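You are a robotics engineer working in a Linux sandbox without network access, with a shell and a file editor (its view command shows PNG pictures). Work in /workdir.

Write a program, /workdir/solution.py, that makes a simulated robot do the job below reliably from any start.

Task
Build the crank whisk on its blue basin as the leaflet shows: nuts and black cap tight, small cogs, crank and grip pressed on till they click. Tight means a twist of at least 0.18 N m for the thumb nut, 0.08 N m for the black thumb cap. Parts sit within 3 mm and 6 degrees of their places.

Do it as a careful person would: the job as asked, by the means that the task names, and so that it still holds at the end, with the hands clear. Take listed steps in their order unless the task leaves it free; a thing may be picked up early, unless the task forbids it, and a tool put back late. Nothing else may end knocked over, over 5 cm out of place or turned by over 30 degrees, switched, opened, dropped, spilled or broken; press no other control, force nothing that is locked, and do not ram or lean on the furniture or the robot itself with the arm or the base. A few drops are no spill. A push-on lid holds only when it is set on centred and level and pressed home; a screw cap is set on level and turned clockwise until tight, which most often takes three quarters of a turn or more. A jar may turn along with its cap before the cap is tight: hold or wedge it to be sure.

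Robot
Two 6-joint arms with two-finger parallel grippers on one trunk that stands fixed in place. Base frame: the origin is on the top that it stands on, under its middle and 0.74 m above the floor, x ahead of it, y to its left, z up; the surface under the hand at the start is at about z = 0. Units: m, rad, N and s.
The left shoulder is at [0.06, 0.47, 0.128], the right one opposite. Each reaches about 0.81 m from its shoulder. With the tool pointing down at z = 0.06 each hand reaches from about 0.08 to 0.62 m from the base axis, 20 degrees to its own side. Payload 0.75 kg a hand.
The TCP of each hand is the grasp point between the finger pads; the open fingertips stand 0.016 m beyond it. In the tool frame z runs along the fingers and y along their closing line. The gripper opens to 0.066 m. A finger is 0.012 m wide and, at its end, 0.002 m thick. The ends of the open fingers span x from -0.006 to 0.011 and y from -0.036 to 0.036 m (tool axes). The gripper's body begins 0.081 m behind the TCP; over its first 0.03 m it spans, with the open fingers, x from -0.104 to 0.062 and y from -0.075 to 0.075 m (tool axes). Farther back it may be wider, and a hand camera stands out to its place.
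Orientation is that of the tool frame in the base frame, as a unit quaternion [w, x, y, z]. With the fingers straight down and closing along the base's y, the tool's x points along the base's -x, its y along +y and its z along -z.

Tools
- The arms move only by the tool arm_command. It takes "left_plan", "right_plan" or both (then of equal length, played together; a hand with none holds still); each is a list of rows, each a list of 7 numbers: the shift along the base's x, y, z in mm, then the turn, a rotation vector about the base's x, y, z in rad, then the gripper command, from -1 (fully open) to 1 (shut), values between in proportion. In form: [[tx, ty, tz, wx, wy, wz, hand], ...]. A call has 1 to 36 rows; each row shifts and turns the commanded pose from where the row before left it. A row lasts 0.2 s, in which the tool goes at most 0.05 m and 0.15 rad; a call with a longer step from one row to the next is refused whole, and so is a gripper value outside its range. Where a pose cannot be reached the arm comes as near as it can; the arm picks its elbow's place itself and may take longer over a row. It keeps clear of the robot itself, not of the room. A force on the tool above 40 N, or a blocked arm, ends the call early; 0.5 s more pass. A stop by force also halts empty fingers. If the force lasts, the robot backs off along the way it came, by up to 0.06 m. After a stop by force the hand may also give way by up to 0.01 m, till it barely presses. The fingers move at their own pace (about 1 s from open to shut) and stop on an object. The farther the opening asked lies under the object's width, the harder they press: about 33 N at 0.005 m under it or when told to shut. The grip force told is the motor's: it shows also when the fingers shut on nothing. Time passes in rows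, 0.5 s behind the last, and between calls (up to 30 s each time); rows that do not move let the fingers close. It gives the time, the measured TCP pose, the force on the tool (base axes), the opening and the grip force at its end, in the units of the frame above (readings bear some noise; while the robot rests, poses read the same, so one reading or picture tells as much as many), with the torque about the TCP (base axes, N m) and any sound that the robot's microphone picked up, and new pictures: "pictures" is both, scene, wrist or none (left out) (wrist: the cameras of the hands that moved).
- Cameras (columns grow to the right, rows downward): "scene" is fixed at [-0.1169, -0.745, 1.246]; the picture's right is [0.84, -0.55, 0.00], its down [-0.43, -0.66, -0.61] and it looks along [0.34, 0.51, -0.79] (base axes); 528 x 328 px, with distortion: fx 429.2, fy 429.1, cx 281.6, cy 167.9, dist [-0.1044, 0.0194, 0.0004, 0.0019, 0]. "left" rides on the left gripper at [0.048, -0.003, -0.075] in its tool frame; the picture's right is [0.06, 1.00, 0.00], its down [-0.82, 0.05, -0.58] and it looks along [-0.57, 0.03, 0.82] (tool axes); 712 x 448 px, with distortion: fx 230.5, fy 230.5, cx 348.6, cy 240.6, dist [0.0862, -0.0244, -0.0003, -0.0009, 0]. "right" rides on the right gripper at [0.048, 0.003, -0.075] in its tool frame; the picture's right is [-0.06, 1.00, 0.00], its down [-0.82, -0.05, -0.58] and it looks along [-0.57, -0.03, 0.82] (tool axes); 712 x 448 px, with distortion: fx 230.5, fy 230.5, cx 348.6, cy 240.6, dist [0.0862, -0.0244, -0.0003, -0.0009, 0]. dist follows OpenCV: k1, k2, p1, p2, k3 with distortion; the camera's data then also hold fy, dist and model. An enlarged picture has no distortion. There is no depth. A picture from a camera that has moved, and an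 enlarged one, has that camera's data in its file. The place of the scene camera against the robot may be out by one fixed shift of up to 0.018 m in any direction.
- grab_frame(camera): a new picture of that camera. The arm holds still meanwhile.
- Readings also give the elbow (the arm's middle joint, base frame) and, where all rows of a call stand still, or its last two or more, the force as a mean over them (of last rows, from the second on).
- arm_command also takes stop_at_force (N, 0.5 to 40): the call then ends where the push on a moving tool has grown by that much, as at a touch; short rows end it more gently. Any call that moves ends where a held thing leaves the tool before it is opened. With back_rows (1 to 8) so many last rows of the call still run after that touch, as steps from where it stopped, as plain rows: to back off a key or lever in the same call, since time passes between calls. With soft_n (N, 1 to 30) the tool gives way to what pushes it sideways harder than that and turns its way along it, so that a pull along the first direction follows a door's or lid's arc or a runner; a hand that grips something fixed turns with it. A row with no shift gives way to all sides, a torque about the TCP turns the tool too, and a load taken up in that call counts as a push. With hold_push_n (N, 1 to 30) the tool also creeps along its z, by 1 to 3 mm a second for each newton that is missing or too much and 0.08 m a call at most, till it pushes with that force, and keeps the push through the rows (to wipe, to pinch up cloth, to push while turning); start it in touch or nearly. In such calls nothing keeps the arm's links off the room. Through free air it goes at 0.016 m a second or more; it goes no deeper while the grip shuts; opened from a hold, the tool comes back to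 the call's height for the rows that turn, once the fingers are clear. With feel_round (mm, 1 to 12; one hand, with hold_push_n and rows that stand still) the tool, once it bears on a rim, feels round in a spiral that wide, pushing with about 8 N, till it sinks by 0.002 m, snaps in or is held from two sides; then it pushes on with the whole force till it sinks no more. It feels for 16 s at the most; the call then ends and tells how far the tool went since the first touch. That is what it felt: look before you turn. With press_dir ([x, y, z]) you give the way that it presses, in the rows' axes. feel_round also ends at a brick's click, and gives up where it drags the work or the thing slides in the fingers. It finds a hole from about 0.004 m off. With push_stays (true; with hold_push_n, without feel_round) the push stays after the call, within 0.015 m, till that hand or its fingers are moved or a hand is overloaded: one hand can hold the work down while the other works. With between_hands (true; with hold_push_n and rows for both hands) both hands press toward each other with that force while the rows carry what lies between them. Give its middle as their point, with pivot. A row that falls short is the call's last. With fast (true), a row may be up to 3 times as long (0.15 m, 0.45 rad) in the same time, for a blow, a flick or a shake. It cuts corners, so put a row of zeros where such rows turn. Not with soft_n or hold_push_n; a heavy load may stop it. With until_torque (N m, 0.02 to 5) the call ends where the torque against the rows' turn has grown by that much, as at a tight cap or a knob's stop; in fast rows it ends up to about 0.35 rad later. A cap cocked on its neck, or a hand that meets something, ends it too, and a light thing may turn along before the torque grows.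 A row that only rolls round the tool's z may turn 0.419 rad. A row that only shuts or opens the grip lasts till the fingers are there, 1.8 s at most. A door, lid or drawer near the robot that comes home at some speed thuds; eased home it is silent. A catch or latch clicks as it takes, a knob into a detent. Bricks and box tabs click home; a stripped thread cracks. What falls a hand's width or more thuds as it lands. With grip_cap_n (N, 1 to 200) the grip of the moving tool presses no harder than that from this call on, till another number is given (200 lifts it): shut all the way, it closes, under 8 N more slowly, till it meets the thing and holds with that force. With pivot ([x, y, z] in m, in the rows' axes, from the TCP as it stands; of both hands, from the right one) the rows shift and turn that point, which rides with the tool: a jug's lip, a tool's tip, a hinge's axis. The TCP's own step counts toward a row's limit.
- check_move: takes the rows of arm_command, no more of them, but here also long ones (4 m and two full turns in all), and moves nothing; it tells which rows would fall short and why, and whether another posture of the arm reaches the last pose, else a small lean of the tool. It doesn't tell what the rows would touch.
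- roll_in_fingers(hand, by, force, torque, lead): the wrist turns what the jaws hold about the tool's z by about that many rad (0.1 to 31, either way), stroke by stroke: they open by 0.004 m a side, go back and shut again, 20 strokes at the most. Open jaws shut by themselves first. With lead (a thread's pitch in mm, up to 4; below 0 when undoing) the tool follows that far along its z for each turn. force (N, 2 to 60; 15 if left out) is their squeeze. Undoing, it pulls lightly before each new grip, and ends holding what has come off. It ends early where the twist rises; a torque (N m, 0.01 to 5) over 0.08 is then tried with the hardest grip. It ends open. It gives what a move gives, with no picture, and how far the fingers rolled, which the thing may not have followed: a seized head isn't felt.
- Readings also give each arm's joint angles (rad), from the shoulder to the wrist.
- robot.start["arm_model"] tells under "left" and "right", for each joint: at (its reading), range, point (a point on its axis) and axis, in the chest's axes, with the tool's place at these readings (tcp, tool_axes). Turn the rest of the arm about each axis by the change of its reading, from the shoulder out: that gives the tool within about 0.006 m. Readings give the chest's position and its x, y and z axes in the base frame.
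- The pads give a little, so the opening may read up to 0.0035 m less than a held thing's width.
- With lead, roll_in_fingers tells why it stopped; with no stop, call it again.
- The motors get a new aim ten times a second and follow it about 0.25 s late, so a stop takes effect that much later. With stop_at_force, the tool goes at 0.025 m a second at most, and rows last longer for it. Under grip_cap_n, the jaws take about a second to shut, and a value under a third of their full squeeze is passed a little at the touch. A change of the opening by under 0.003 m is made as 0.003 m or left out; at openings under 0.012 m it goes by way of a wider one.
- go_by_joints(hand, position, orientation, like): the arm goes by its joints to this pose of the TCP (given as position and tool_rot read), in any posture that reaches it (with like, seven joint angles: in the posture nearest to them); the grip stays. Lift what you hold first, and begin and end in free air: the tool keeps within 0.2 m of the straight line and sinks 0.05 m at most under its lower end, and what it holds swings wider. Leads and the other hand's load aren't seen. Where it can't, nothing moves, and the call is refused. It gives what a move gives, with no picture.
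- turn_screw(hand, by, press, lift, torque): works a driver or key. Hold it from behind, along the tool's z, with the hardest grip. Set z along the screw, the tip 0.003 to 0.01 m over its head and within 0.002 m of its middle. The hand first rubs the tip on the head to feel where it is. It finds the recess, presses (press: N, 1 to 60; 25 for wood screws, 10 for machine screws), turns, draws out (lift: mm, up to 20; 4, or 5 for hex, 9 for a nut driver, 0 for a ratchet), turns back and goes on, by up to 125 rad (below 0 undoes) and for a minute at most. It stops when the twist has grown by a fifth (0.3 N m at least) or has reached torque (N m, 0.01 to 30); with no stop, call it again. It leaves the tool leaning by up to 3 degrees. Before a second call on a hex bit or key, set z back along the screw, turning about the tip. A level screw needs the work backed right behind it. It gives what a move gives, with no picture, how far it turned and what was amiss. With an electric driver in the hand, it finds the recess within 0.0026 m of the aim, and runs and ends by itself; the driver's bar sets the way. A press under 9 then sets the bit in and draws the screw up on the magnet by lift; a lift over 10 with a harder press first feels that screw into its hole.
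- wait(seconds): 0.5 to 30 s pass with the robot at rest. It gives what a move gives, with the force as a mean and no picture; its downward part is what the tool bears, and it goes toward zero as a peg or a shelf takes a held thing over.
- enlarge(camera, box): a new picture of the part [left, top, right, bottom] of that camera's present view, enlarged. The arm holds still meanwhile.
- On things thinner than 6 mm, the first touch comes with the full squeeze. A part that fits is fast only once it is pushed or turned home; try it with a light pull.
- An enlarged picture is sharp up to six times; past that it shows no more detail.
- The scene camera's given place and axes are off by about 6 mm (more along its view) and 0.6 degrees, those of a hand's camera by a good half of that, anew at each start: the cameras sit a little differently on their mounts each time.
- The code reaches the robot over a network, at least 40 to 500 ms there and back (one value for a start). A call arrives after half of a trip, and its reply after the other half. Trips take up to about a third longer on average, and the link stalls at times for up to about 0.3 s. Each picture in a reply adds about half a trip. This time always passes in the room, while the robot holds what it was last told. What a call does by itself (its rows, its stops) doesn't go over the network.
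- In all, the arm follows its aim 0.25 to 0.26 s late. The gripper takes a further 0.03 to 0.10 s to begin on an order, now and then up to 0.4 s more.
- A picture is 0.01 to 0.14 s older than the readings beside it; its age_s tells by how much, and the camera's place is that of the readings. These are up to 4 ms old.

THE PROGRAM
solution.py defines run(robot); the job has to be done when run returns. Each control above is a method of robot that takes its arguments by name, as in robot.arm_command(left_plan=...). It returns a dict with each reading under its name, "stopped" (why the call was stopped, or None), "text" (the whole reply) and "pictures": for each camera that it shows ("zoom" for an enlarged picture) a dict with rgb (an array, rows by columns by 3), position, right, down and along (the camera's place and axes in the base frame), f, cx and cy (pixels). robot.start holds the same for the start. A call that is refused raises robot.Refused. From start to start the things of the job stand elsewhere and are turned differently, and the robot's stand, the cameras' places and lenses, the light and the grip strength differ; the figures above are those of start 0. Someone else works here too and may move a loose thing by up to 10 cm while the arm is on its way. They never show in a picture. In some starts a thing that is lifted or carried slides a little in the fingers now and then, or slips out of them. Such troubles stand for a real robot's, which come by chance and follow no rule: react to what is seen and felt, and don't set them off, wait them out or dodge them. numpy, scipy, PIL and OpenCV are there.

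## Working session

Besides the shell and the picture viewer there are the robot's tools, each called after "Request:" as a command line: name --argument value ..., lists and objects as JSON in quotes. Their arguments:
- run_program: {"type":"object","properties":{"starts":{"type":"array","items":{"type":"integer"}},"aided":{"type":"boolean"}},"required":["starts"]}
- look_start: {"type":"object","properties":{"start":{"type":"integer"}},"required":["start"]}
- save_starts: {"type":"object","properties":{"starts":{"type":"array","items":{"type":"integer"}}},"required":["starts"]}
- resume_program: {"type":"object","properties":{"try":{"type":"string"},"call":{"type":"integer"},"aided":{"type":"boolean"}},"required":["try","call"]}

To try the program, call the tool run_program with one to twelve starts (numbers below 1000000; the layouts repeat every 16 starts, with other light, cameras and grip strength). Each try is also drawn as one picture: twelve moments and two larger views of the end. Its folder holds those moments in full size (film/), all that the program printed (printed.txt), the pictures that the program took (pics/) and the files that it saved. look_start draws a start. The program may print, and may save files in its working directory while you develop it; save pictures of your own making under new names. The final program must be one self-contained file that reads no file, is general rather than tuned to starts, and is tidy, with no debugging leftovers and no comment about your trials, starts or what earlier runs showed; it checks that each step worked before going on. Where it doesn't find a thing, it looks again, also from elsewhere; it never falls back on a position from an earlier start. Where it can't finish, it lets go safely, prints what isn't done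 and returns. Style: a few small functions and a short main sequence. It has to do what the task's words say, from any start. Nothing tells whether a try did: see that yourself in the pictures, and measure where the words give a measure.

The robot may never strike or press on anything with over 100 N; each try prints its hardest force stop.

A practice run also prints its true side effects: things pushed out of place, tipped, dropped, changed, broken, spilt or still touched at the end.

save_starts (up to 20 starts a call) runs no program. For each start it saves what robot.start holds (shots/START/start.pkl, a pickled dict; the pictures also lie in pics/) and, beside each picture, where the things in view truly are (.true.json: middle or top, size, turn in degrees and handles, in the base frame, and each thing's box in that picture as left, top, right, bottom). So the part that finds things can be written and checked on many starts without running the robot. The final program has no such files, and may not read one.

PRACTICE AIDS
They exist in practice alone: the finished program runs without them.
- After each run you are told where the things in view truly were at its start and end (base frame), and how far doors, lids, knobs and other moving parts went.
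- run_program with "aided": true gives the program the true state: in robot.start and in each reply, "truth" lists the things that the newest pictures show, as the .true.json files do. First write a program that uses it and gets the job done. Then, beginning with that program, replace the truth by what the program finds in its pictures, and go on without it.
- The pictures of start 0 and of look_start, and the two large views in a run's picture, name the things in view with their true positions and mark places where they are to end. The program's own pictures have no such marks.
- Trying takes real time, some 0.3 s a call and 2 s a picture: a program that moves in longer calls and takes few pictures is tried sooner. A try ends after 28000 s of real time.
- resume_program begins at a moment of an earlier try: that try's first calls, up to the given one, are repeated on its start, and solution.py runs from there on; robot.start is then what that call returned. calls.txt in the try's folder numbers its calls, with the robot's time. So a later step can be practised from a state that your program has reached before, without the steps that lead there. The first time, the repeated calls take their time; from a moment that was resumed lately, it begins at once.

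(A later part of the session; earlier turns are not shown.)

```bash
cd /workdir && awk '$2>1380' runs/039_start202/calls.txt | awk '{printf "%s:%s:%s ", $1,$2,substr($4,1,2)} END{print ""}' | fold -w 220 | head -50
```

```text
867:1380.2:ar 868:1382.4:ar 869:1384.7:ar 870:1385.8:go 871:1387.3:ar 872:1387.6:en 873:1389.2:wa 874:1389.6:en 875:1392.6:ar 876:1394.3:ar 877:1395.6:wa 878:1396.0:en 879:1397.8:ar 880:1399.1:wa 881:1399.5:en 882:1400.8
:ar 883:1401.9:ar 884:1403.3:ar 885:1404.8:ar 886:1406.1:wa 887:1406.5:en 888:1410.1:ar 889:1411.8:ar 890:1413.1:wa 891:1413.5:en 892:1414.1:en 893:1415.4:ar 894:1416.8:ar 895:1418.1:wa 896:1418.4:en 897:1419.1:en 898:14
20.5:ar 899:1421.8:ar 900:1422.8:ar 901:1423.8:ar 902:1424.9:ar 903:1426.0:ar 904:1427.1:ar 905:1428.4:ar 906:1429.4:ar 907:1430.5:ar 908:1432.5:ar 909:1433.5:ar 910:1434.6:ar 911:1435.7:ar 912:1437.0:ar 913:1438.0:ar 91
4:1440.1:ar 915:1441.1:ar 916:1442.2:ar 917:1443.6:ar 918:1444.6:ar 919:1446.7:ar 920:1447.7:ar 921:1448.8:ar 922:1450.0:ar 923:1451.1:ar 924:1453.2:ar 925:1454.4:ar 926:1455.5:ar 927:1456.5:ar 928:1458.6:ar 929:1459.7:a
r 930:1460.7:ar 931:1461.8:ar 932:1462.8:ar 933:1463.8:ar 934:1465.2:wa 935:1465.5:en 936:1468.0:ar 937:1469.1:go 938:1470.5:ar 939:1470.9:en 940:1472.5:wa 941:1472.9:en 942:1475.5:ar 943:1477.4:ar 944:1478.7:wa 945:1479
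.1:en 946:1480.6:ar 947:1481.9:wa 948:1482.3:en 949:1483.8:ar 950:1484.8:ar 951:1486.6:ar 952:1488.1:ar 953:1489.4:wa 954:1489.8:en 955:1494.3:ar 956:1496.5:ar 957:1497.9:wa 958:1498.2:en 959:1498.8:en 960:1500.1:ar 961:
1502.2:ar 962:1503.5:wa 963:1504.0:en 964:1504.6:en 965:1505.9:ar 966:1506.9:ar 967:1508.0:ar 968:1509.0:ar 969:1510.1:ar 970:1511.1:ar 971:1512.2:ar 972:1513.2:ar 973:1514.6:wa 974:1514.9:en 975:1517.3:ar 976:1518.4:go 
977:1519.9:ar 978:1520.2:en 979:1521.9:wa 980:1522.2:en 981:1525.8:ar 982:1527.8:ar 983:1529.2:wa 984:1529.5:en 985:1531.1:wa 986:1531.5:en 987:1532.8:go 988:1534.4:ar 989:1536.1:ar 990:1537.2:go 991:1538.6:ar 992:1541.3
:ar 993:1543.1:ar 994:1544.5:wa 995:1544.8:en 996:1547.9:ar 997:1549.3:ar 998:1550.7:wa 999:1551.0:en 1000:1551.7:en 1001:1555.3:ar 1002:1557.0:ar 1003:1558.3:wa 1004:1558.6:en 1005:1560.2:ar 1006:1561.5:wa 1007:1561.9:e
n 1008:1563.3:ar 1009:1564.4:ar 1010:1566.2:ar 1011:1567.7:ar 1012:1569.0:wa 1013:1569.3:en 1014:1575.1:ar 1015:1577.5:ar 1016:1578.9:wa 1017:1579.2:en 1018:1579.8:en 1019:1581.1:ar 1020:1582.2:ar 1021:1583.5:wa 1022:158
3.8:en 1023:1584.5:en 1024:1585.8:ar 1025:1588.0:ar 1026:1589.0:ar 1027:1590.1:ar 1028:1591.2:ar 1029:1592.5:wa 1030:1592.8:en 1031:1595.1:ar 1032:1596.2:go 1033:1597.7:ar 1034:1598.0:en 1035:1599.6:wa 1036:1599.9:en 103
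7:1603.2:ar 1038:1605.1:ar 1039:1608.0:ar 1040:1610.1:ar 1041:1610.4:en 1042:1612.0:wa 1043:1612.3:en 1044:1613.9:ar 1045:1614.3:en 1046:1615.9:wa 1047:1616.3:en 1048:1617.8:ar 1049:1618.9:ar 1050:1621.2:ar 1051:1623.5:a
r 1052:1624.5:go 1053:1626.0:ar 1054:1626.4:en 1055:1628.1:wa 1056:1628.4:en 1057:1629.9:go 1058:1631.6:ar 1059:1632.8:ar 1060:1633.9:go 1061:1635.3:ar 1062:1637.3:ar 1063:1638.8:ar 1064:1640.2:wa 1065:1640.5:en 1066:164
3.9:ar 1067:1645.6:ar 1068:1648.0:ar 1069:1650.0:ar 1070:1651.3:wa 1071:1651.7:en 1072:1653.3:wa 1073:1653.7:en 1074:1656.7:ar 1075:1658.3:ar 1076:1661.3:ar 1077:1663.3:ar 1078:1663.7:en 1079:1665.4:wa 1080:1665.8:en 108
1:1667.2:ar 1082:1667.6:en 1083:1669.2:wa 1084:1669.6:en 1085:1671.4:ar 1086:1672.5:ar 1087:1674.8:ar 1088:1677.1:ar 1089:1679.4:ar 1090:1680.6:go 1091:1682.0:ar 1092:1682.3:en 1093:1684.0:wa 1094:1684.4:en 1095:1685.8:g
o 1096:1687.5:ar 1097:1688.7:ar 1098:1689.8:go 1099:1691.3:ar 1100:1693.7:ar 1101:1695.4:ar 1102:1696.8:wa 1103:1697.1:en 1104:1700.6:ar 1105:1702.4:ar 1106:1706.9:ar 1107:1709.7:ar 1108:1711.1:wa 1109:1711.4:en 1110:171
3.0:wa 1111:1713.4:en 1112:1718.3:ar 1113:1721.2:ar 1114:1724.2:ar 1115:1726.3:ar 1116:1726.6:en 1117:1728.4:wa 1118:1728.7:en 1119:1730.3:ar 1120:1730.7:en 1121:1732.3:wa 1122:1732.7:en 1123:1734.4:wa 1124:1734.7:en 112
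5:1736.5:ar 1126:1737.6:ar 1127:1739.9:ar 1128:1742.1:ar 1129:1744.2:ar 1130:1745.2:go 1131:1746.7:ar 1132:1747.0:en 1133:1748.6:wa 1134:1749.0:en 1135:1750.5:go 1136:1752.2:ar 1137:1753.4:ar 1138:1754.5:go 1139:1755.9:a
r 1140:1758.0:ar 1141:1759.5:ar 1142:1760.8:wa 1143:1761.2:en 1144:1764.4:ar 1145:1766.0:ar 1146:1770.5:ar 1147:1773.4:ar 1148:1774.7:wa 1149:1775.1:en 1150:1776.7:wa 1151:1777.0:en 1152:1784.0:ar 1153:1787.7:ar 1154:178
8.0:en 1155:1789.6:wa 1156:1790.0:en 1157:1791.4:ar 1158:1791.8:en 1159:1793.4:wa 1160:1793.8:en 1161:1795.5:ar 1162:1796.7:ar 1163:1797.8:ar 1164:1798.9:ar 1165:1800.2:ar 1166:1802.5:ar 1167:1804.8:ar 1168:1806.7:ar 116
9:1807.8:go 1170:1809.2:ar 1171:1809.5:en 1172:1811.1:wa 1173:1811.5:en 1174:1813.0:go 1175:1814.6:ar 1176:1816.7:ar 1177:1817.7:go 1178:1819.2:ar 1179:1822.0:ar 1180:1824.1:ar 1181:1825.4:wa 1182:1825.8:en 1183:1827.9:a
r 1184:1829.1:ar 1185:1830.4:wa 1186:1830.8:en 1187:1832.4:wa 1188:1832.7:en 1189:1836.0:ar 1190:1837.7:ar 1191:1840.6:ar 1192:1842.6:ar 1193:1842.9:en 1194:1844.6:wa 1195:1845.0:en 1196:1846.6:ar 1197:1847.0:en 1198:184
8.6:wa 1199:1849.0:en 1200:1850.6:ar 1201:1851.7:ar 1202:1854.0:ar 1203:1856.2:ar 1204:1858.7:ar 1205:1859.7:go 1206:1861.4:ar 1207:1861.8:en 1208:1863.4:wa 1209:1863.8:en 1210:1865.3:go 1211:1866.9:ar 1212:1869.1:ar 121
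3:1870.1:go 1214:1871.6:ar 1215:1873.9:ar 1216:1875.7:ar 1217:1877.0:wa 1218:1877.3:en 1219:1880.7:ar 1220:1882.3:ar 1221:1884.8:ar 1222:1886.8:ar 1223:1888.2:wa 1224:1888.5:en 1225:1890.2:wa 1226:1890.6:en 1227:1893.8:a
r 1228:1895.5:ar 1229:1898.2:ar 1230:1900.2:ar 1231:1900.7:en 1232:1902.3:wa 1233:1902.7:en 1234:1904.3:ar 1235:1904.6:en 1236:1906.2:wa 1237:1906.6:en 1238:1908.2:ar 1239:1909.3:ar 1240:1911.5:ar 1241:1913.8:ar 1242:191
6.0:ar 1243:1917.2:go 1244:1918.6:ar 1245:1919.0:en 1246:1920.6:wa 1247:1921.0:en 1248:1922.5:go 1249:1924.1:ar 1250:1926.2:ar 1251:1927.3:go 1252:1928.7:ar 1253:1930.8:ar 1254:1932.5:ar 1255:1933.8:wa 1256:1934.2:en 125
7:1937.4:ar 1258:1939.1:ar 1259:1941.6:ar 1260:1943.5:ar 1261:1944.8:wa 1262:1945.1:en 1263:1946.7:wa 1264:1947.1:en 1265:1950.2:ar 1266:1952.2:ar 1267:1952.5:en 1268:1954.1:wa 1269:1954.5:en 1270:1956.1:ar 1271:1956.5:e
n 1272:1958.1:wa 1273:1958.4:en 1274:1960.1:ar 1275:1961.3:ar 1276:1962.4:ar 1277:1963.7:ar 1278:1964.8:ar 1279:1966.0:ar 1280:1968.3:ar 1281:1970.6:ar 1282:1972.4:ar 1283:1973.5:go 1284:1975.0:ar 1285:1975.3:en 1286:197
6.9:wa 1287:1977.3:en 1288:1978.8:go 1289:1980.5:ar 1290:1982.5:ar 1291:1983.6:go 1292:1985.0:ar 1293:1987.8:ar 1294:1989.6:ar 1295:1991.0:wa 1296:1991.3:en 1297:1994.5:ar 1298:1996.2:ar 
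```

```bash
cd /workdir && cat dev/work.py | cut -c1-200; cat dev/move.py | cut -c1-200
```

```text
from see import *  # DEV

# ---------------------------------------------------------------- looking closely

SEEN = .4       # the share of a part's edges that has to show where it is taken to be
LEVEL = .01     # how far (rad) an upright part may seem tilted

def spin(T, T0):
    """How far T is turned from T0 about its own z."""
    M = T0[:3, :3].T @ T[:3, :3]
    return np.arctan2(M[1, 0] - M[0, 1], M[0, 0] + M[1, 1])

def swung(T, angle):
    """T, turned about its own z."""
    return T @ pose(R=about(Z, angle))

def shifted(view, kind, guesses, reach):
    """The guesses at a part's pose, each shifted within reach to where it matches the view best: (match, pose), best first."""
    ray = apply(guesses[0], kind.middle) - view.T[:3, 3]
    pixel = norm(ray) / view.f
    level = int(np.clip(np.log2(max(reach / 5, .5) / pixel), 1, 4))
    side = unit(np.cross(view.T[:3, 1], ray))
    shifts = grid(reach, pixel * 2 ** level) @ [side, np.cross(unit(ray), side), Z]
    ranked = []
    for T in guesses:
        P, D = view.edges(kind.shape, T, 100)
        scores = view.match(P + shifts[:, None], D, level)
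        ranked.append((scores.max(), pose(shifts[scores.argmax()]) @ T))
    return sorted(ranked, key=lambda guess: -guess[0])

def refine(view, kind, starts, reach, prior):
    """The best fit of a part from these starts, with its teeth or wires in step, and the share of its edges that show."""
    T = best_fit(kind.shape, starts, [view], max(reach / 3.5, 1), prior)[0]
    return best_fit(kind.shape, swung(T, kind.phases), [view], 1, prior)[:2]

def whereabouts(shop, arm, part, astray):
    """Guesses at a part's pose. Gone astray, it may have slid and tipped in the hand, or swung far round with the crank."""
    if part is arm.part and astray:
        pads = arm.tool() @ pose(PAD)
        tips = pads @ pose(R=about(Y, .14 * np.r_[0:6, -5:0])) @ inv(pads)
        return (tips[:, None] @ raised(part.T, np.arange(0, -40, -6))).reshape(-1, 4, 4)
    if part.seat is None or part.kind not in (CRANK, GRIP):
        return swung(part.T, part.kind.phases)
    post, swing = shop.place(CRANK, CRANK.seats[0]), 180 if astray else 30
    return swung(post, np.radians(np.r_[0:swing:3, -swing:0:3])) @ inv(post) @ part.T

def observe(shop, arm, part, reach, astray):
    """Look at a part near its last pose, and note where it is. Gives the share of its edges that show, 0 if too few."""
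    arm.settle()
    kind, guesses = part.kind, whereabouts(shop, arm, part, astray)
    up, play = (Z, LEVEL) if part is not arm.part and part.T[2, 2] > .997 else (part.T[:3, 2], .1)
    around = cube(part.middle, max(kind.radius * (kind.radius < 40) + reach + 4, 30))
    view = arm.look(np.r_[apply(guesses, kind.dots[::5]).reshape(-1, 3), around], shop.screens(part))

    def prior(T):
        off = ((T - guesses) @ pose(kind.middle))[:, :3, 3]
        return np.r_[off[norm(off, axis=1).argmin()] / reach, (T[:3, 2] - up) / play]

    T, score = refine(view, kind, [guesses[0], *(T for _, T in shifted(view, kind, guesses, reach)[:3])], reach, prior)
    log('  see', kind.name, round(score, 2), 'at', T[:3, 3], 'moved', gap(T, part.T) * [1, 1, 1, 57, 57, 57], truth_of(arm, kind, T)); keep(view, [(kind.shape, T)], kind.name.split()[-1])  # DEV
    if score < SEEN - kind.faint:
        return 0
    part.T = swung(T, -spin(T, part.T) * kind.round)
    return score

def observe_whisk(shop, arm, reach):
    """Look at the basin with what is built on it, and move all of that to where it shows. Tells whether it was seen."""
    frame, was = [p for p in shop.fitted() if p.kind in FRAME], raised(shop.basin.T, -BOARD_TOP)
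    shape = Shape(*(apply(inv(was) @ p.T, body) for p in frame for body in p.kind.bodies), spacing=1.5)
    view = arm.look(np.r_[apply(was, shape.points[::20]), cube(shop.basin.middle, 2 * reach)], shop.screens(*frame))

    def prior(T):
        return np.r_[gap(T, was)[[0, 1, 5]] * [1, 1, 500] / reach, T[2, 3] / 2, T[:2, 2] / .006]

    starts = [fit(shape, was, [view], r, prior) for r in (1, 4, 12)]
    if reach > 12:
        starts.append(spot_basin(view, shape, was[:3, 3]))
    T, score, _ = fit(shape, max(starts, key=lambda found: found[1])[0], [view], 1, prior)
    log('  see whisk', round(score, 2), 'at', T[:3, 3], 'moved', gap(T, was) * [1, 1, 1, 57, 57, 57], truth_of(arm, BASIN, raised(T, 12))); keep(view, [(shape, T)], 'whisk')  # DEV
    if score > SEEN:
        level = pose(apply(T, Z * (BOARD_TOP + RIM)) - Z * (BOARD_TOP + RIM), about(Z, spin(T, pose())))
        for part in shop.fitted():
            part.T = level @ inv(was) @ part.T
    return score > SEEN

def check(shop, arm, part, reach, astray=False):
    """Make sure of a part that is not in the hand. A grip on its pin tells how the crank stands."""
    if not (observe(shop, arm, part, reach, astray) or observe(shop, arm, part, reach, True)):
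        if not part.fast:
            shop.lose(part)
        raise Failed(f'the {part.kind.name} is not where it was')
    if part in shop.fitted(GRIP):
        crank, = shop.fitted(CRANK)
        post = shop.place(CRANK, crank.seat)
        crank.T = swung(post, np.arctan2(*apply(inv(post), part.middle)[1::-1]))

def check_hand(shop, arm, reach):
    if not (observe(shop, arm, arm.part, reach, False) or observe(shop, arm, arm.part, 6, True)) or arm.width < 3:
        raise Failed(f'the {arm.part.kind.name} has slipped')
    arm.held = inv(arm.tool()) @ arm.part.T
    log('  held', arm.held[:3, 3], arm.held[:3, 2], 'width', arm.width)  # DEV

def check_base(shop, arm, kind, reach):
    """Make sure of what a part of this kind goes on."""
    if not observe_whisk(shop, arm, reach):
        raise Failed('the whisk is not where it was')
    if kind is GRIP and not shop.fitted(GRIP):
        check(shop, arm, *shop.fitted(CRANK), 2)
from parts import *  # DEV

# ---------------------------------------------------------------- the work place

class Shop:
    """The arms, and all that they know of the room."""
    def __init__(self, robot):
        self.arms = [Arm(robot, side) for side in ('left', 'right')]
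        self.basin = Part(BASIN, pose(Z * BOARD_TOP), pose(), fast=True)
        self.leaflet = Part(LEAFLET, pose([283, -270, 0]))
        self.parts = [self.basin, self.leaflet, Part(STANDS, pose(Z * BOARD_TOP))]
        self.lead = self.parts[-1].middle       # where a search begins
        self.mishaps = Failed, robot.Refused, ValueError, cv2.error
        self.chance = 0                         # how much the choices vary, so that a mishap is not repeated

    def things(self):
        """The parts, and the arms' pedestals with the mast between them."""
        feet = [(arm.base[:3, 3] + arm.errors[:3]) * [1, 1, 0] for arm in self.arms]
        return [*self.parts, *(Part(PEDESTAL, pose(foot)) for foot in feet), Part(MAST, pose(np.mean(feet, 0)))]

    def cloud(self, but=None):
        return np.float32(np.concatenate([p.dots for p in self.things() if p is not but]))

    def screens(self, part, *more):
        """What may hide some of the part."""
        return [(p.kind.shape, p.T) for p in self.parts
                if p not in (part, *more) and norm(p.middle - part.middle) < p.kind.radius + part.kind.radius + 40]

    def fitted(self, kind=None):
        return [p for p in self.parts if p.seat is not None and kind in (None, p.kind)]

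    def loose(self, kind):
        return [p for p in self.parts if p.seat is None and p.kind is kind]

    def lacks(self, *kinds):
        return any(len(self.fitted(kind) + self.loose(kind)) < len(kind.seats) for kind in kinds)

    def place(self, kind, seat):
        return self.fitted(kind.on)[0].T @ seat

    def note(self, part):
        """Note a part that was found, in place of the nearest of its kind if they have to be the same."""
        twin = min(self.loose(part.kind), key=lambda p: norm(p.middle - part.middle), default=None)
        if twin and (norm(twin.middle - part.middle) < 12 or not self.lacks(part.kind)):
            self.parts.remove(twin)
        if self.lacks(part.kind):
            self.parts.append(part)

    def lose(self, part):
        self.parts.remove(part)
        self.lead = part.middle * [1, 1, 0]

    def vary(self, cost):
        return cost + self.chance * np.random.exponential(1, np.shape(cost))

# ---------------------------------------------------------------- keeping clear

HAND_BODY = [box(-36, 36, -80, 80, -120, -76), box(30, 68, -20, 20, -110, -67),
             box(-114, -25, -38, 38, -168, -98), box(-38, 38, -38, 38, -240, -115)]
FINGER = [(-81, -29, 29, 6, 28), (-55, -29, 29, 6, 28), (-26, -17, 21, 3.5, 21), (16.3, -1.4, 9, -.2, 2), (16.3, 3, 4, .5, 1)]

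def floor(P):
    return BOARD_TOP * (off_board(P) < 2)

class Hull:
    """Convex bodies that ride with the tool."""
    def __init__(self, *bodies):
        self.corners = np.concatenate([b.reshape(-1, 3) for b in bodies])
        self.planes = [np.float32(np.unique(ConvexHull(b.reshape(-1, 3)).equations.round(3), axis=0)) for b in bodies]

    def clearance(self, T, cloud):
        """Distance from the table and from the points of the cloud, at each of the tool poses T."""
        corners = apply(T, self.corners)
        free = (corners[..., 2] - floor(corners)).min(-1)
        tree = np.ascontiguousarray(cloud[((cloud > corners.min((0, 1)) - 25) & (cloud < corners.max((0, 1)) + 25)).all(1)].T)
        for k, back in enumerate(np.float32(inv(T))):
            P = tree[:, ((tree > corners[k].min(0)[:, None] - 25) & (tree < corners[k].max(0)[:, None] + 25)).all(0)]
            P = back[:3, :3] @ P + back[:3, 3:]
            free[k] = min(free[k], *((planes[:, :3] @ P + planes[:, 3:]).max(0).min(initial=25) for planes in self.planes))
        return free

@lru_cache
def hand(width):
    return Hull(*HAND_BODY, *jaws(min(width, OPEN), FINGER))

def laden(arm):
    """The hand as it is, with what it carries."""
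    load = [apply(arm.held, arm.part.kind.dots)] if arm.part else []
    return Hull(*HAND_BODY, *jaws(max(arm.width, arm.opening), FINGER), *load)

def strain(arm, T):
    """How awkward these tool poses are for the arm: near a joint's limit, near its own foot, or leaning."""
    q = arm.joints(T)
    slack = np.concatenate([np.minimum(q - LIMITS[0], LIMITS[1] - q), standoff(q)[..., None] / 250], -1)
    lean = np.arccos(np.clip(-T[..., 2, 2], -1, 1))
    return ((np.maximum(2.5 - slack / [.1, .1, .22, .1, .15, .1, .1], 0) ** 2).sum(-1)
            + .08 * q[..., 5] ** 2 + 2 * lean ** 2 + 1e3 * (slack.min(-1) < .02))

def hoist(arm, T, heights):
    """Joint angles with the tool over T at those heights; where the arm is too short for it, the shoulder tilts it up."""
    wanted = raised(T, heights - T[2, 3])
    q = np.clip(arm.joints(wanted), *LIMITS)
    return q - np.outer((wanted - arm.tool(q))[:, 2, 3] / arm.lever(T), SHOULDER)

def clear_way(arm, T, cloud, least):
    """Joint angles along a way to T that keeps clear, and that far over its lower end. A load stays low and so cannot fall far."""
    ends = np.array([arm.tool(), T])
    low = ends[:, 2, 3].min()
    heights = np.sort(np.r_[ends[:, 2, 3], np.linspace(low, max(400, low + 60), 15)[1:]])
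    q = np.linspace(*(hoist(arm, end, heights) for end in ends), 18)
    poses, (first, last) = arm.tool(q), np.searchsorted(heights, ends[:, 2, 3])
    away = np.minimum(*(norm(gap(poses, end) * [1, 1, .3, 150, 150, 150], axis=-1) for end in (poses[0, first], poses[-1, last])))
    free = laden(arm).clearance(poses.reshape(-1, 4, 4), cloud).reshape(away.shape)
    spare = np.minimum(free - np.minimum(away / 2, 20), standoff(q))
    toll = 1 + (heights - low) / (40 if arm.part else -2000) + np.maximum(low + least - heights, 0) + 3 * np.minimum(spare, 0) ** 2
    way = cheapest(poses[..., :3, 3], toll, (0, first), (len(q) - 1, last))
    log('  travel', arm.side, T[:3, 3], 'spare', spare[way].min(), 'top', poses[way][:, 2, 3].max())  # DEV
    if spare[way].min() < min(spare[0, first], 0) - 14:
        raise Failed('no way is clear')
    return q[way][1:]

def carry(arm, T, cloud):
    """Go to T; if the arm is held up, by a higher way."""
    for least in (0, 50, 100):
        path = clear_way(arm, T, cloud, least)
        if (arm.follow(path[:-4], .6 if arm.part else 1) and arm.follow(path[-4:], .6)
                and norm(gap(arm.tool(), arm.tool(path[-1]))[:3]) < 20):
            return
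    raise Failed('the arm was held up on its way')

def park(shop, arm):
    if norm(arm.q - PARKED) > .2:
        carry(arm, arm.tool(PARKED), shop.cloud(arm.part))

def travel(shop, arm, T):
    """Go to T, with the other arm out of the way."""
    park(shop, shop.arms[arm is shop.arms[0]])
    carry(arm, T, shop.cloud(arm.part))
```

```bash
cd /workdir && ls runs/039_start202/pics/*.png | xargs -n1 basename | sort -n | tail -125 | tr '\n' ' ' | fold -w 220; cat dev/mont.py
```

```text
834_zoom.png 838_zoom.png 839_zoom.png 849_zoom.png 854_zoom.png 856_zoom.png 861_zoom.png 863_zoom.png 865_zoom.png 867_zoom.png 877_zoom.png 879_zoom.png 885_zoom.png 888_zoom.png 894_zoom.png 898_zoom.png 899_zoom.png
 904_zoom.png 905_zoom.png 914_zoom.png 918_zoom.png 920_zoom.png 923_zoom.png 925_zoom.png 927_zoom.png 929_zoom.png 935_zoom.png 937_zoom.png 941_zoom.png 944_zoom.png 950_zoom.png 954_zoom.png 955_zoom.png 960_zoom.pn
g 961_zoom.png 999_zoom.png 1003_zoom.png 1005_zoom.png 1009_zoom.png 1012_zoom.png 1018_zoom.png 1023_zoom.png 1024_zoom.png 1028_zoom.png 1029_zoom.png 1039_zoom.png 1043_zoom.png 1045_zoom.png 1049_zoom.png 1051_zoom.
png 1060_zoom.png 1064_zoom.png 1065_zoom.png 1069_zoom.png 1072_zoom.png 1078_zoom.png 1083_zoom.png 1084_zoom.png 1088_zoom.png 1089_zoom.png 1096_zoom.png 1100_zoom.png 1102_zoom.png 1107_zoom.png 1109_zoom.png 1111_z
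oom.png 1113_zoom.png 1120_zoom.png 1122_zoom.png 1131_zoom.png 1137_zoom.png 1139_zoom.png 1145_zoom.png 1147_zoom.png 1149_zoom.png 1151_zoom.png 1159_zoom.png 1161_zoom.png 1170_zoom.png 1176_zoom.png 1178_zoom.png 11
83_zoom.png 1185_zoom.png 1187_zoom.png 1189_zoom.png 1191_zoom.png 1200_zoom.png 1202_zoom.png 1211_zoom.png 1217_zoom.png 1219_zoom.png 1222_zoom.png 1224_zoom.png 1226_zoom.png 1228_zoom.png 1239_zoom.png 1241_zoom.pn
g 1250_zoom.png 1254_zoom.png 1256_zoom.png 1262_zoom.png 1264_zoom.png 1266_zoom.png 1268_zoom.png 1276_zoom.png 1278_zoom.png 1287_zoom.png 1293_zoom.png 1295_zoom.png 1300_zoom.png 1302_zoom.png 1304_zoom.png 1306_zoo
m.png 1314_zoom.png 1316_zoom.png 1325_zoom.png 1332_zoom.png 1334_zoom.png 1337_zoom.png 1339_zoom.png 1341_zoom.png 1343_zoom.png 1355_zoom.png 1357_zoom.png 1366_zoom.png import sys,glob
from PIL import Image,ImageDraw
def mont(fs,cols=3,w=534,out='/tmp/m.png',flip=True,label=True):
    ims=[Image.open(f).convert('RGB') if isinstance(f,str) else Image.fromarray(f) for f in fs]
    h=int(w*ims[0].height/ims[0].width)
    W=Image.new('RGB',(w*cols,h*((len(ims)+cols-1)//cols)))
    for i,im in enumerate(ims):
        if flip: im=im.rotate(180)
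        im=im.resize((w,h),Image.LANCZOS)
        if label: ImageDraw.Draw(im).text((3,3),fs[i].split('/')[-1] if isinstance(fs[i],str) else str(i),fill=(255,255,0))
        W.paste(im,((i%cols)*w,(i//cols)*h))
    W.save(out)
if __name__=='__main__':
    mont(sys.argv[4:],int(sys.argv[1]),int(sys.argv[2]),flip=sys.argv[3]=='1')
```

```bash
cd /workdir/runs/039_start202/pics && python /workdir/dev/mont.py 4 400 1 $(for n in 1018 1023 1024 1028 1029 1039 1043 1045 1049 1051 1060 1064 1065 1069 1072 1078 1083 1084 1088 1089 1096 1100 1102 1107 1109 1111 1113 1120 1122 1131; do echo ${n}_zoom.png; done)
```

```text
(no output)
```

View /tmp/m.png

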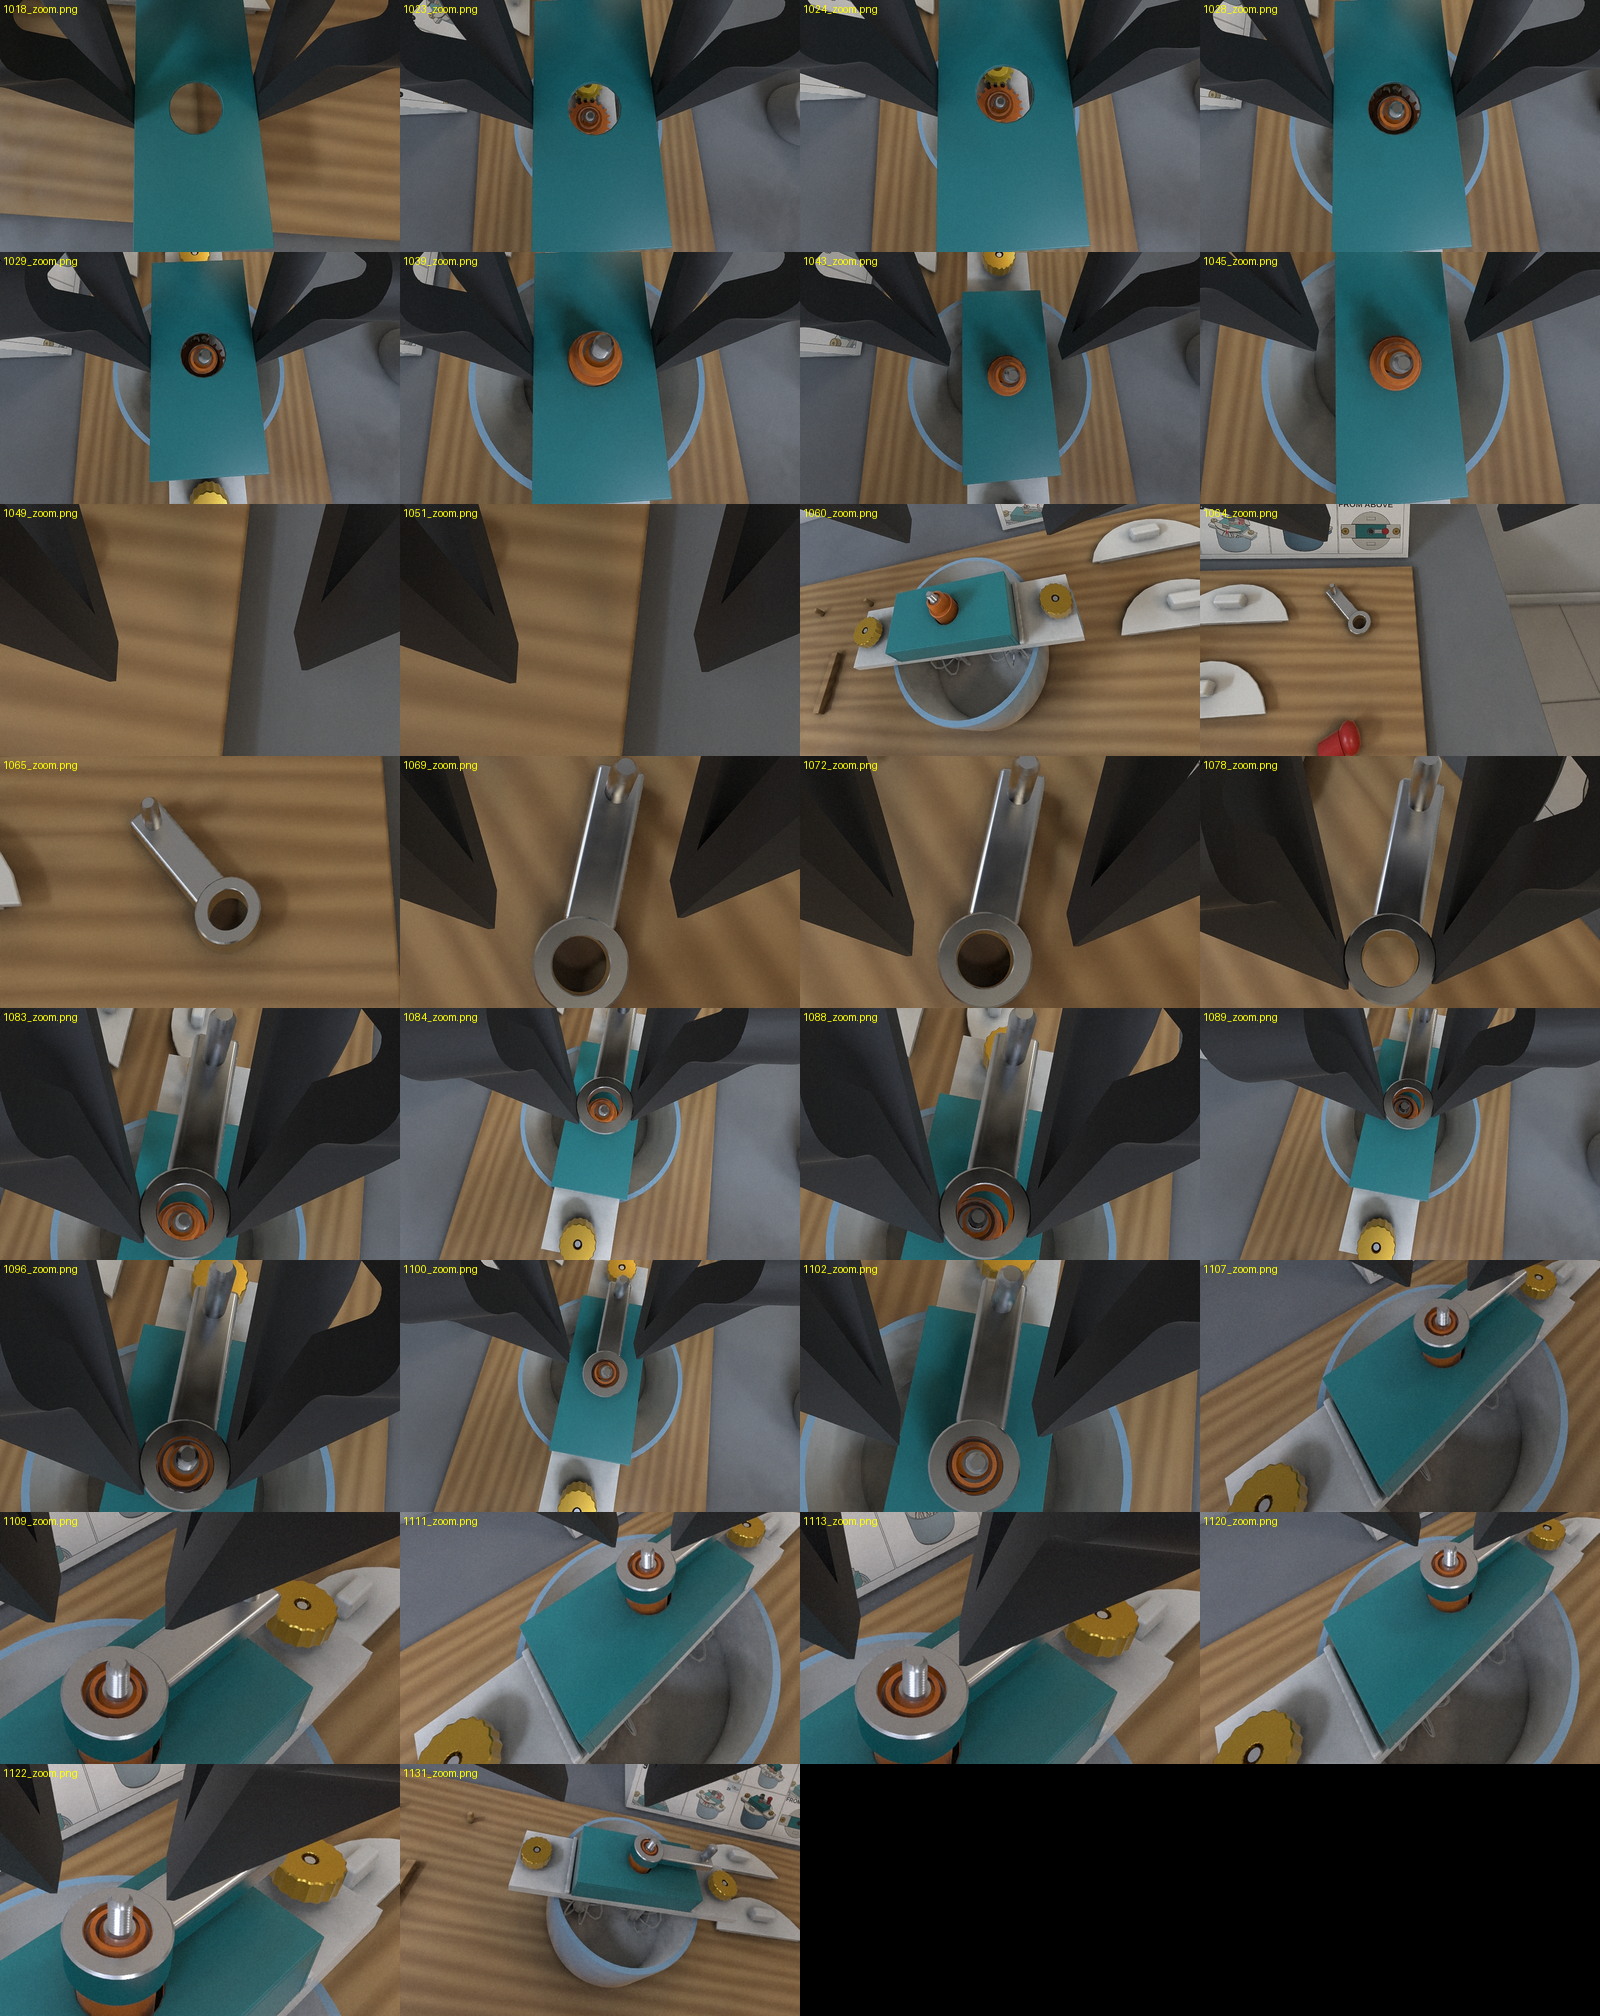

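```bash
cd /workdir && for s in 88 95 96 99 102 106 108; do echo "== $s"; grep -n -E "guard|  on |seated|lower|aim " runs/038_start$s/log.txt | tail -44 | grep -E "see guard|  on |seated|lower|aim" | tail -14 | cut -c1-190; done | head -110
```

```text
== 88
1205:  see guard 0.57 at [  0.9    0.18 114.4 ] moved [-0.2  -0.01 -0.8   0.96  0.17 -0.31] | err [-0.13  1.27  0.45] tilt 1.6/0 yaw 87.0
1208:  see guard 0.59 at [  1.32  -1.13 110.2 ] moved [-0.35  0.01 -2.25 -0.46  2.51  0.32] | err [0.27 0.47 1.09] tilt 2.6/2 yaw 88.0
1213:    aim 2 0.666 above 4.541
1214:  lower 0 [ 0.    0.81 12.54  0.31 -0.65  0.06] lead [  1. -48.   3.  -2.  -4.   2.]
1215:  lower 0 [-0.91  0.09  9.33 -0.03 -0.63 -0.06] lead [-1. -8. -5.  0.  0. -2.]
1216:  lower 0 [-0.97 -0.04  7.44 -0.25 -0.51 -0.06] lead [-1. -5. -4.  0. -2. -2.]
1217:  lower 0 [-1.15 -0.84  0.86 -0.92 -0.13 -0.06] lead [-1. -9. -5. -0. -2. -2.]
1218:  lower 0 [-1.05 -0.34  0.86 -0.92 -0.13 -0.06] lead [-1. -4. -1. -0. -4. -2.]
1219:  lower 0 [-0.91 -0.15  0.16 -1.14 -0.01  0.06] lead [ -1.  -2.   7.  -1. -11.   0.]
1220:  lower 0 [-0.64  0.4   0.05 -1.03 -0.13  0.17] lead [-1.  6.  5.  0. -7.  2.]
1221:  see guard 0.57 at [  0.14   0.48 101.45] moved [-0.15  0.22 -0.2   0.61  0.34 -0.11] | err [0.52 1.41 0.22] tilt 0.5/0 yaw 87.0
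1224:  on [-0.78  0.72 -0.15 -0.43  0.21  0.06]
1228:  see guard 0.54 at [  0.25   0.16 101.94] moved [-0.51  0.85  0.85 -0.34  0.04  0.17] | err [0.57 0.87 0.56] tilt 0.3/0 yaw 87.0
1230:  seated [-0.51  0.85  0.85 -0.34  0.04  0.17] basin [ 1.76 -0.74 -2.96]
== 95
1297:  see guard 0.62 at [ -31.48 -227.02   41.39] moved [ 0.17 -0.97  0.61 -0.68  0.5   0.49] | err [-0.52 -1.03  0.38] tilt 0.8/0 yaw -91.0
1301:  see guard 0.66 at [-18.52  -5.45 213.17] moved [ 0.   -0.02  0.17 -0.32 -0.09 -0.36] | err [-0.05  0.44  0.87] tilt 0.8/1 yaw 84.0
1306:  see guard 0.62 at [  1.68  -3.15 113.86] moved [-0.11  0.02 -0.7   0.14  0.74  0.06] | err [-0.72  0.1   0.03] tilt 0.6/0 yaw 84.0
1311:    aim 8 0.729 above 6.358
1312:  lower 0 [-0.44 -0.27 14.36  0.22 -0.45  0.03] lead [  1.   4. -23.  -0.   9.  -5.]
1313:  lower 1 [ 0.06  1.05 11.41 -0.   -0.32 -0.08] lead [  1.  -8. -12.   2.  -1.  -7.]
1314:  lower 0 [-0.41  1.73  8.37 -0.22 -0.2   0.26] lead [ -0.  -6. -12.   2.   0.  -2.]
1315:  lower 0 [-0.39  2.91  6.48 -0.1  -0.09  0.26] lead [  0.  -3. -11.  -1.   5.  -2.]
1316:  lower 0 [-0.26  1.7   1.8  -0.77  0.18  0.27] lead [  1.  -4. -10.  -0.   0.  -1.]
1317:  lower 0 [-0.16  1.7   1.8  -0.77  0.18  0.27] lead [  1.   3. -10.  -0.   0.  -1.]
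1318:  see guard 0.61 at [  2.6    0.52 104.07] moved [ 0.34 -0.02  2.14  0.25 -2.18 -0.24] | err [-0.34  0.88  0.75] tilt 2.1/1 yaw 85.0
1321:  on [ 0.17  1.78  3.94 -0.52 -2.    0.01]
1325:  see guard 0.65 at [  2.5    0.48 101.68] moved [-0.07  1.9   1.63 -0.13 -0.6   0.31] | err [-1.14  0.69 -0.29] tilt 0.6/0 yaw 84.0
1327:  seated [-0.07  1.9   1.63 -0.13 -0.6   0.31] basin [ 3.56 -1.51 -4.89]
== 96
1357:  see guard 0.62 at [  3.04  11.41 115.79] moved [ 0.04  0.05 -0.05  0.15 -0.07 -0.01] | err [0.21 1.29 0.42] tilt 1.3/2 yaw 95.0
1360:  see guard 0.62 at [  3.06  11.26 114.4 ] moved [-0.   -0.03  0.   -0.08  0.   -0.03] | err [-0.54  1.17  0.98] tilt 0.2/1 yaw 95.0
1365:    aim 1 0.592 above 3.545
1366:  lower 0 [ 0.12  0.58 11.55  0.37 -0.24  0.23] lead [ -3. -46.   8.  -0.  -8.  -2.]
1367:  lower 0 [-0.17  0.49 11.29  0.58 -0.35  0.57] lead [-3.  3. -6. -1.  3.  3.]
1368:  lower 0 [ 0.25 -2.03  4.24 -0.18 -0.03 -0.38] lead [-1. -8. -9.  0.  1. -2.]
1369:  lower 0 [ 0.24 -1.94  3.14 -0.18 -0.03 -0.39] lead [ -2.  -1. -12.   0.   4.  -3.]
1370:  lower 0 [ 0.24 -1.94  2.74 -0.18 -0.03 -0.39] lead [ -2.   7. -13.   0.   6.  -3.]
1371:  lower 1 [ 0.47 -0.79  2.07 -0.1   0.31 -0.15] lead [ 1.  1. -4. -2. -4. -2.]
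1372:  lower 1 [ 0.47 -0.79  1.97 -0.09  0.31 -0.27] lead [ 1.  8. -4. -2. -4. -4.]
1373:  see guard 0.57 at [  3.75   9.7  103.34] moved [ 0.38 -0.29  1.12 -0.39 -1.18  0.01] | err [-0.05  0.69  1.15] tilt 1.0/2 yaw 95.0
1376:  on [ 0.86 -1.08  3.08 -0.47 -0.87 -0.26]
1380:  see guard 0.52 at [  3.5   12.13 100.9 ] moved [ 0.63  0.94  0.07 -0.22  0.6  -0.3 ] | err [ 0.06 -0.11  0.08] tilt 0.6/0 yaw 95.0
1382:  seated [ 0.63  0.94  0.07 -0.22  0.6  -0.3 ] basin [ 3.87 11.28  4.86]
== 99
1184:  see guard 0.61 at [ -30.36 -227.6    41.35] moved [ 0.55 -0.87  1.13 -0.06  0.26  0.49] | err [ 0.52 -1.83  0.44] tilt 0.6/0 yaw -90.0
1188:  see guard 0.63 at [-25.1   -6.73 214.12] moved [ 0.    0.    0.13  0.13 -0.08  0.02] | err [ 0.18 -0.14 -0.19] tilt 0.7/1 yaw 90.0
1193:  see guard 0.59 at [  0.93   0.7  121.21] moved [ 0.18 -0.01  1.56 -0.07 -1.16 -0.  ] | err [-0.12  0.18  0.57] tilt 1.4/1 yaw 89.0
1198:    aim 1 0.357 above 3.52
1199:  lower 0 [-0.02 -0.17 11.52  0.31 -0.41  0.13] lead [ -4. -17.   6.   4.  -6.  -2.]
1200:  lower 0 [-0.08 -0.4   8.83  0.31 -0.29  0.12] lead [-3. -9. -3.  2.  2. -1.]
1201:  lower 0 [-0.35 -1.39  3.54 -0.38  0.05  0.13] lead [ -3. -11.  -2.   2.  -2.  -0.]
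1202:  lower 0 [-0.14 -0.8   2.64 -0.38  0.05  0.13] lead [-3. -7.  0.  2. -1. -0.]
1203:  lower 0 [ 0.06 -0.51  1.64 -0.38  0.05  0.13] lead [-3. -1. -0.  2.  1. -0.]
1204:  lower 0 [ 0.01 -0.46  1.35 -0.49  0.16  0.13] lead [-3.  4.  5.  1. -4. -0.]
1205:  see guard 0.6 at [ -1.18   0.29 100.02] moved [-0.27 -0.02 -1.81  0.23  1.53 -0.07] | err [-0.5   0.55  0.21] tilt 1.7/2 yaw 90.0
1208:  on [-0.27 -0.48 -0.47 -0.26  1.69  0.07]
1212:  see guard 0.69 at [ -0.91   0.12 101.44] moved [-0.07 -0.4   1.22 -0.11 -0.73 -0.03] | err [ 0.17  0.46 -0.65] tilt 0.7/0 yaw 90.0
1214:  seated [-0.07 -0.4   1.22 -0.11 -0.73 -0.03] basin [ 0.16  0.51 -0.31]
== 102
1213:  see guard 0.57 at [ -53.14 -249.6    43.99] moved [ 0.13 -0.19  0.51  0.    0.47  0.23] | err [-0.49 -1.1   0.26] tilt 0.6/0 yaw -95.0
1217:  see guard 0.64 at [-23.78  -2.26 212.66] moved [-0.05  0.01 -0.14  0.04  0.3   0.02] | err [0.62 1.57 1.64] tilt 0.4/0 yaw 92.0
1222:  see guard 0.64 at [ -2.54  -2.72 117.28] moved [-0.12 -0.01 -0.62  0.13  0.67  0.01] | err [0.87 1.62 1.4 ] tilt 0.7/1 yaw 92.0
1227:    aim 7 0.885 above 3.597
1228:  lower 0 [ 0.5  -0.64 11.6   0.38 -0.01 -0.06] lead [ -5. -45. -10.   0.  -5.  -3.]
1229:  lower 0 [1.13 0.41 8.28 0.35 0.34 0.18] lead [ -2. -12.  -6.  -5.  -4.   4.]
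1230:  lower 0 [1.12 0.82 7.58 0.35 0.34 0.19] lead [-2. -6. -5. -5. -3.  4.]
1231:  lower 0 [1.29 1.   4.93 0.25 0.22 0.12] lead [ -4.  -0. -10.  -2.   4.   1.]
1232:  lower 0 [ 1.25  1.09  1.21 -0.1   0.44  0.13] lead [-3. -1. -8. -3.  2.  2.]
1233:  lower 0 [1.17 1.14 0.96 0.   0.56 0.14] lead [ -2.   7. -10.  -6.   4.   3.]
1234:  see guard 0.53 at [ -2.46   0.8  103.07] moved [ 0.18 -0.02  0.85  0.06 -0.9  -0.02] | err [0.75 0.75 1.35] tilt 0.3/1 yaw 92.0
1237:  on [ 1.45  1.11  1.8   0.06 -0.34  0.12]
1241:  see guard 0.55 at [ -2.57   0.37 102.31] moved [ 1.31  0.82  1.01 -0.12 -0.31 -0.39] | err [0.64 1.58 0.63] tilt 0.3/0 yaw 92.0
1243:  seated [ 1.31  0.82  1.01 -0.12 -0.31 -0.39] basin [-2.88 -0.41  2.31]
== 106
1241:  see guard 0.56 at [  57.   -227.18   40.35] moved [ 0.55 -0.52  0.24 -0.52  0.12  0.23] | err [-0.17 -1.86 -0.35] tilt 0.6/1 yaw -90.0
1245:  see guard 0.62 at [-22.32  -8.61 213.75] moved [-0.09 -0.11  0.54 -0.52 -0.29 -0.21] | err [-0.07  0.14  1.24] tilt 0.8/1 yaw 88.0
1250:  see guard 0.67 at [  2.18  -2.26 116.71] moved [-0.13  0.   -0.44  0.05  0.56  0.12] | err [-0.42  0.74  0.89] tilt 0.8/0 yaw 89.0
1255:    aim 4 0.88 above 4.806
1256:  lower 0 [-0.44 -0.39 12.81 -0.04 -0.63  0.32] lead [  1. -45. -18.  -3.   4.   0.]
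1257:  lower 0 [-0.64 -0.08 13.5  -0.04 -0.63  0.32] lead [  0.  -5. -14.  -3.   1.  -0.]
1258:  lower 0 [-0.66 -0.26  8.88 -0.48 -0.38  0.31] lead [  0.  -6. -13.  -3.   0.  -0.]
1259:  lower 0 [-0.52 -0.17  4.86 -0.82 -0.25  0.31] lead [  0.  -6. -12.  -2.   1.  -0.]
1260:  lower 0 [-0.68 -0.22  2.05 -1.04 -0.13  0.3 ] lead [  0.  -3. -14.  -2.   2.  -1.]
1261:  lower 0 [-0.57 -0.02  2.05 -1.04 -0.13  0.42] lead [  0.   4. -13.  -2.   2.   1.]
1262:  see guard 0.63 at [  1.52  -0.73 103.11] moved [ 0.01  0.01  0.    0.19 -0.01  0.04] | err [-0.26  0.36  1.56] tilt 0.9/1 yaw 89.0
1265:  on [-0.46  0.09  1.96 -0.85 -0.14  0.46]
1269:  see guard 0.54 at [  1.52  -0.33 101.78] moved [-0.62  0.97  0.93 -0.2   0.08  0.38] | err [-0.2   0.72  0.45] tilt 0.2/0 yaw 89.0
1271:  seated [-0.62  0.97  0.93 -0.2   0.08  0.38] basin [ 3.14 -1.32 -1.43]
== 108
1094:  see guard 0.56 at [-20.59   1.56 215.83] moved [-0.13 -0.27  0.82 -1.08 -0.35 -0.37] | err [0.58 0.75 1.1 ] tilt 1.3/1 yaw 90.0
1099:  see guard 0.63 at [ -1.64   2.28 117.03] moved [-0.15  0.01 -0.63  0.26  0.66 -0.03] | err [-0.25 -0.06  1.15] tilt 0.9/1 yaw 90.0
1104:    aim 3 0.561 above 5.083
1105:  lower 0 [-0.41 -0.03 13.08  0.87 -0.23 -0.09] lead [  6. -45.  -3.  -4.   1.   4.]
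1106:  lower 0 [-2.11 -0.08 12.35  0.55 -0.36 -0.09] lead [ 1. -3. -5.  1. -0. -2.]
1107:  lower 0 [-2.29 -0.38  7.05 -0.03 -0.02 -0.07] lead [ 1. -6. -4.  1. -2. -1.]
1108:  lower 0 [-2.2  -0.53  5.66 -0.14 -0.02 -0.06] lead [ 1.  1. -6.  2.  0. -2.]
1109:  lower 0 [-1.64 -0.51  4.87 -0.14 -0.14 -0.05] lead [ 1.  8. -8.  4.  4. -2.]
1110:  lower 0 [-1.17  1.29  0.55 -0.49  0.2   0.17] lead [  1.  -7.   3.   0. -10.  -2.]
1111:  lower 0 [-0.92  1.67  0.56 -0.38  0.09  0.18] lead [ 1.  2.  2.  1. -6. -2.]
1112:  see guard 0.61 at [ -0.92   3.4  102.17] moved [ 0.11  0.03  0.65  0.18 -0.56 -0.06] | err [0.23 0.79 0.32] tilt 0.5/0 yaw 91.0
1115:  on [-0.81  1.7   1.21 -0.19 -0.47  0.12]
1119:  see guard 0.57 at [ -1.08   3.19 101.13] moved [-1.15  1.14  0.42 -0.12  0.29  0.27] | err [0.24 0.45 0.  ] tilt 0.3/0 yaw 91.0
1121:  seated [-1.15  1.14  0.42 -0.12  0.29  0.27] basin [1.06 2.06 0.54]
```

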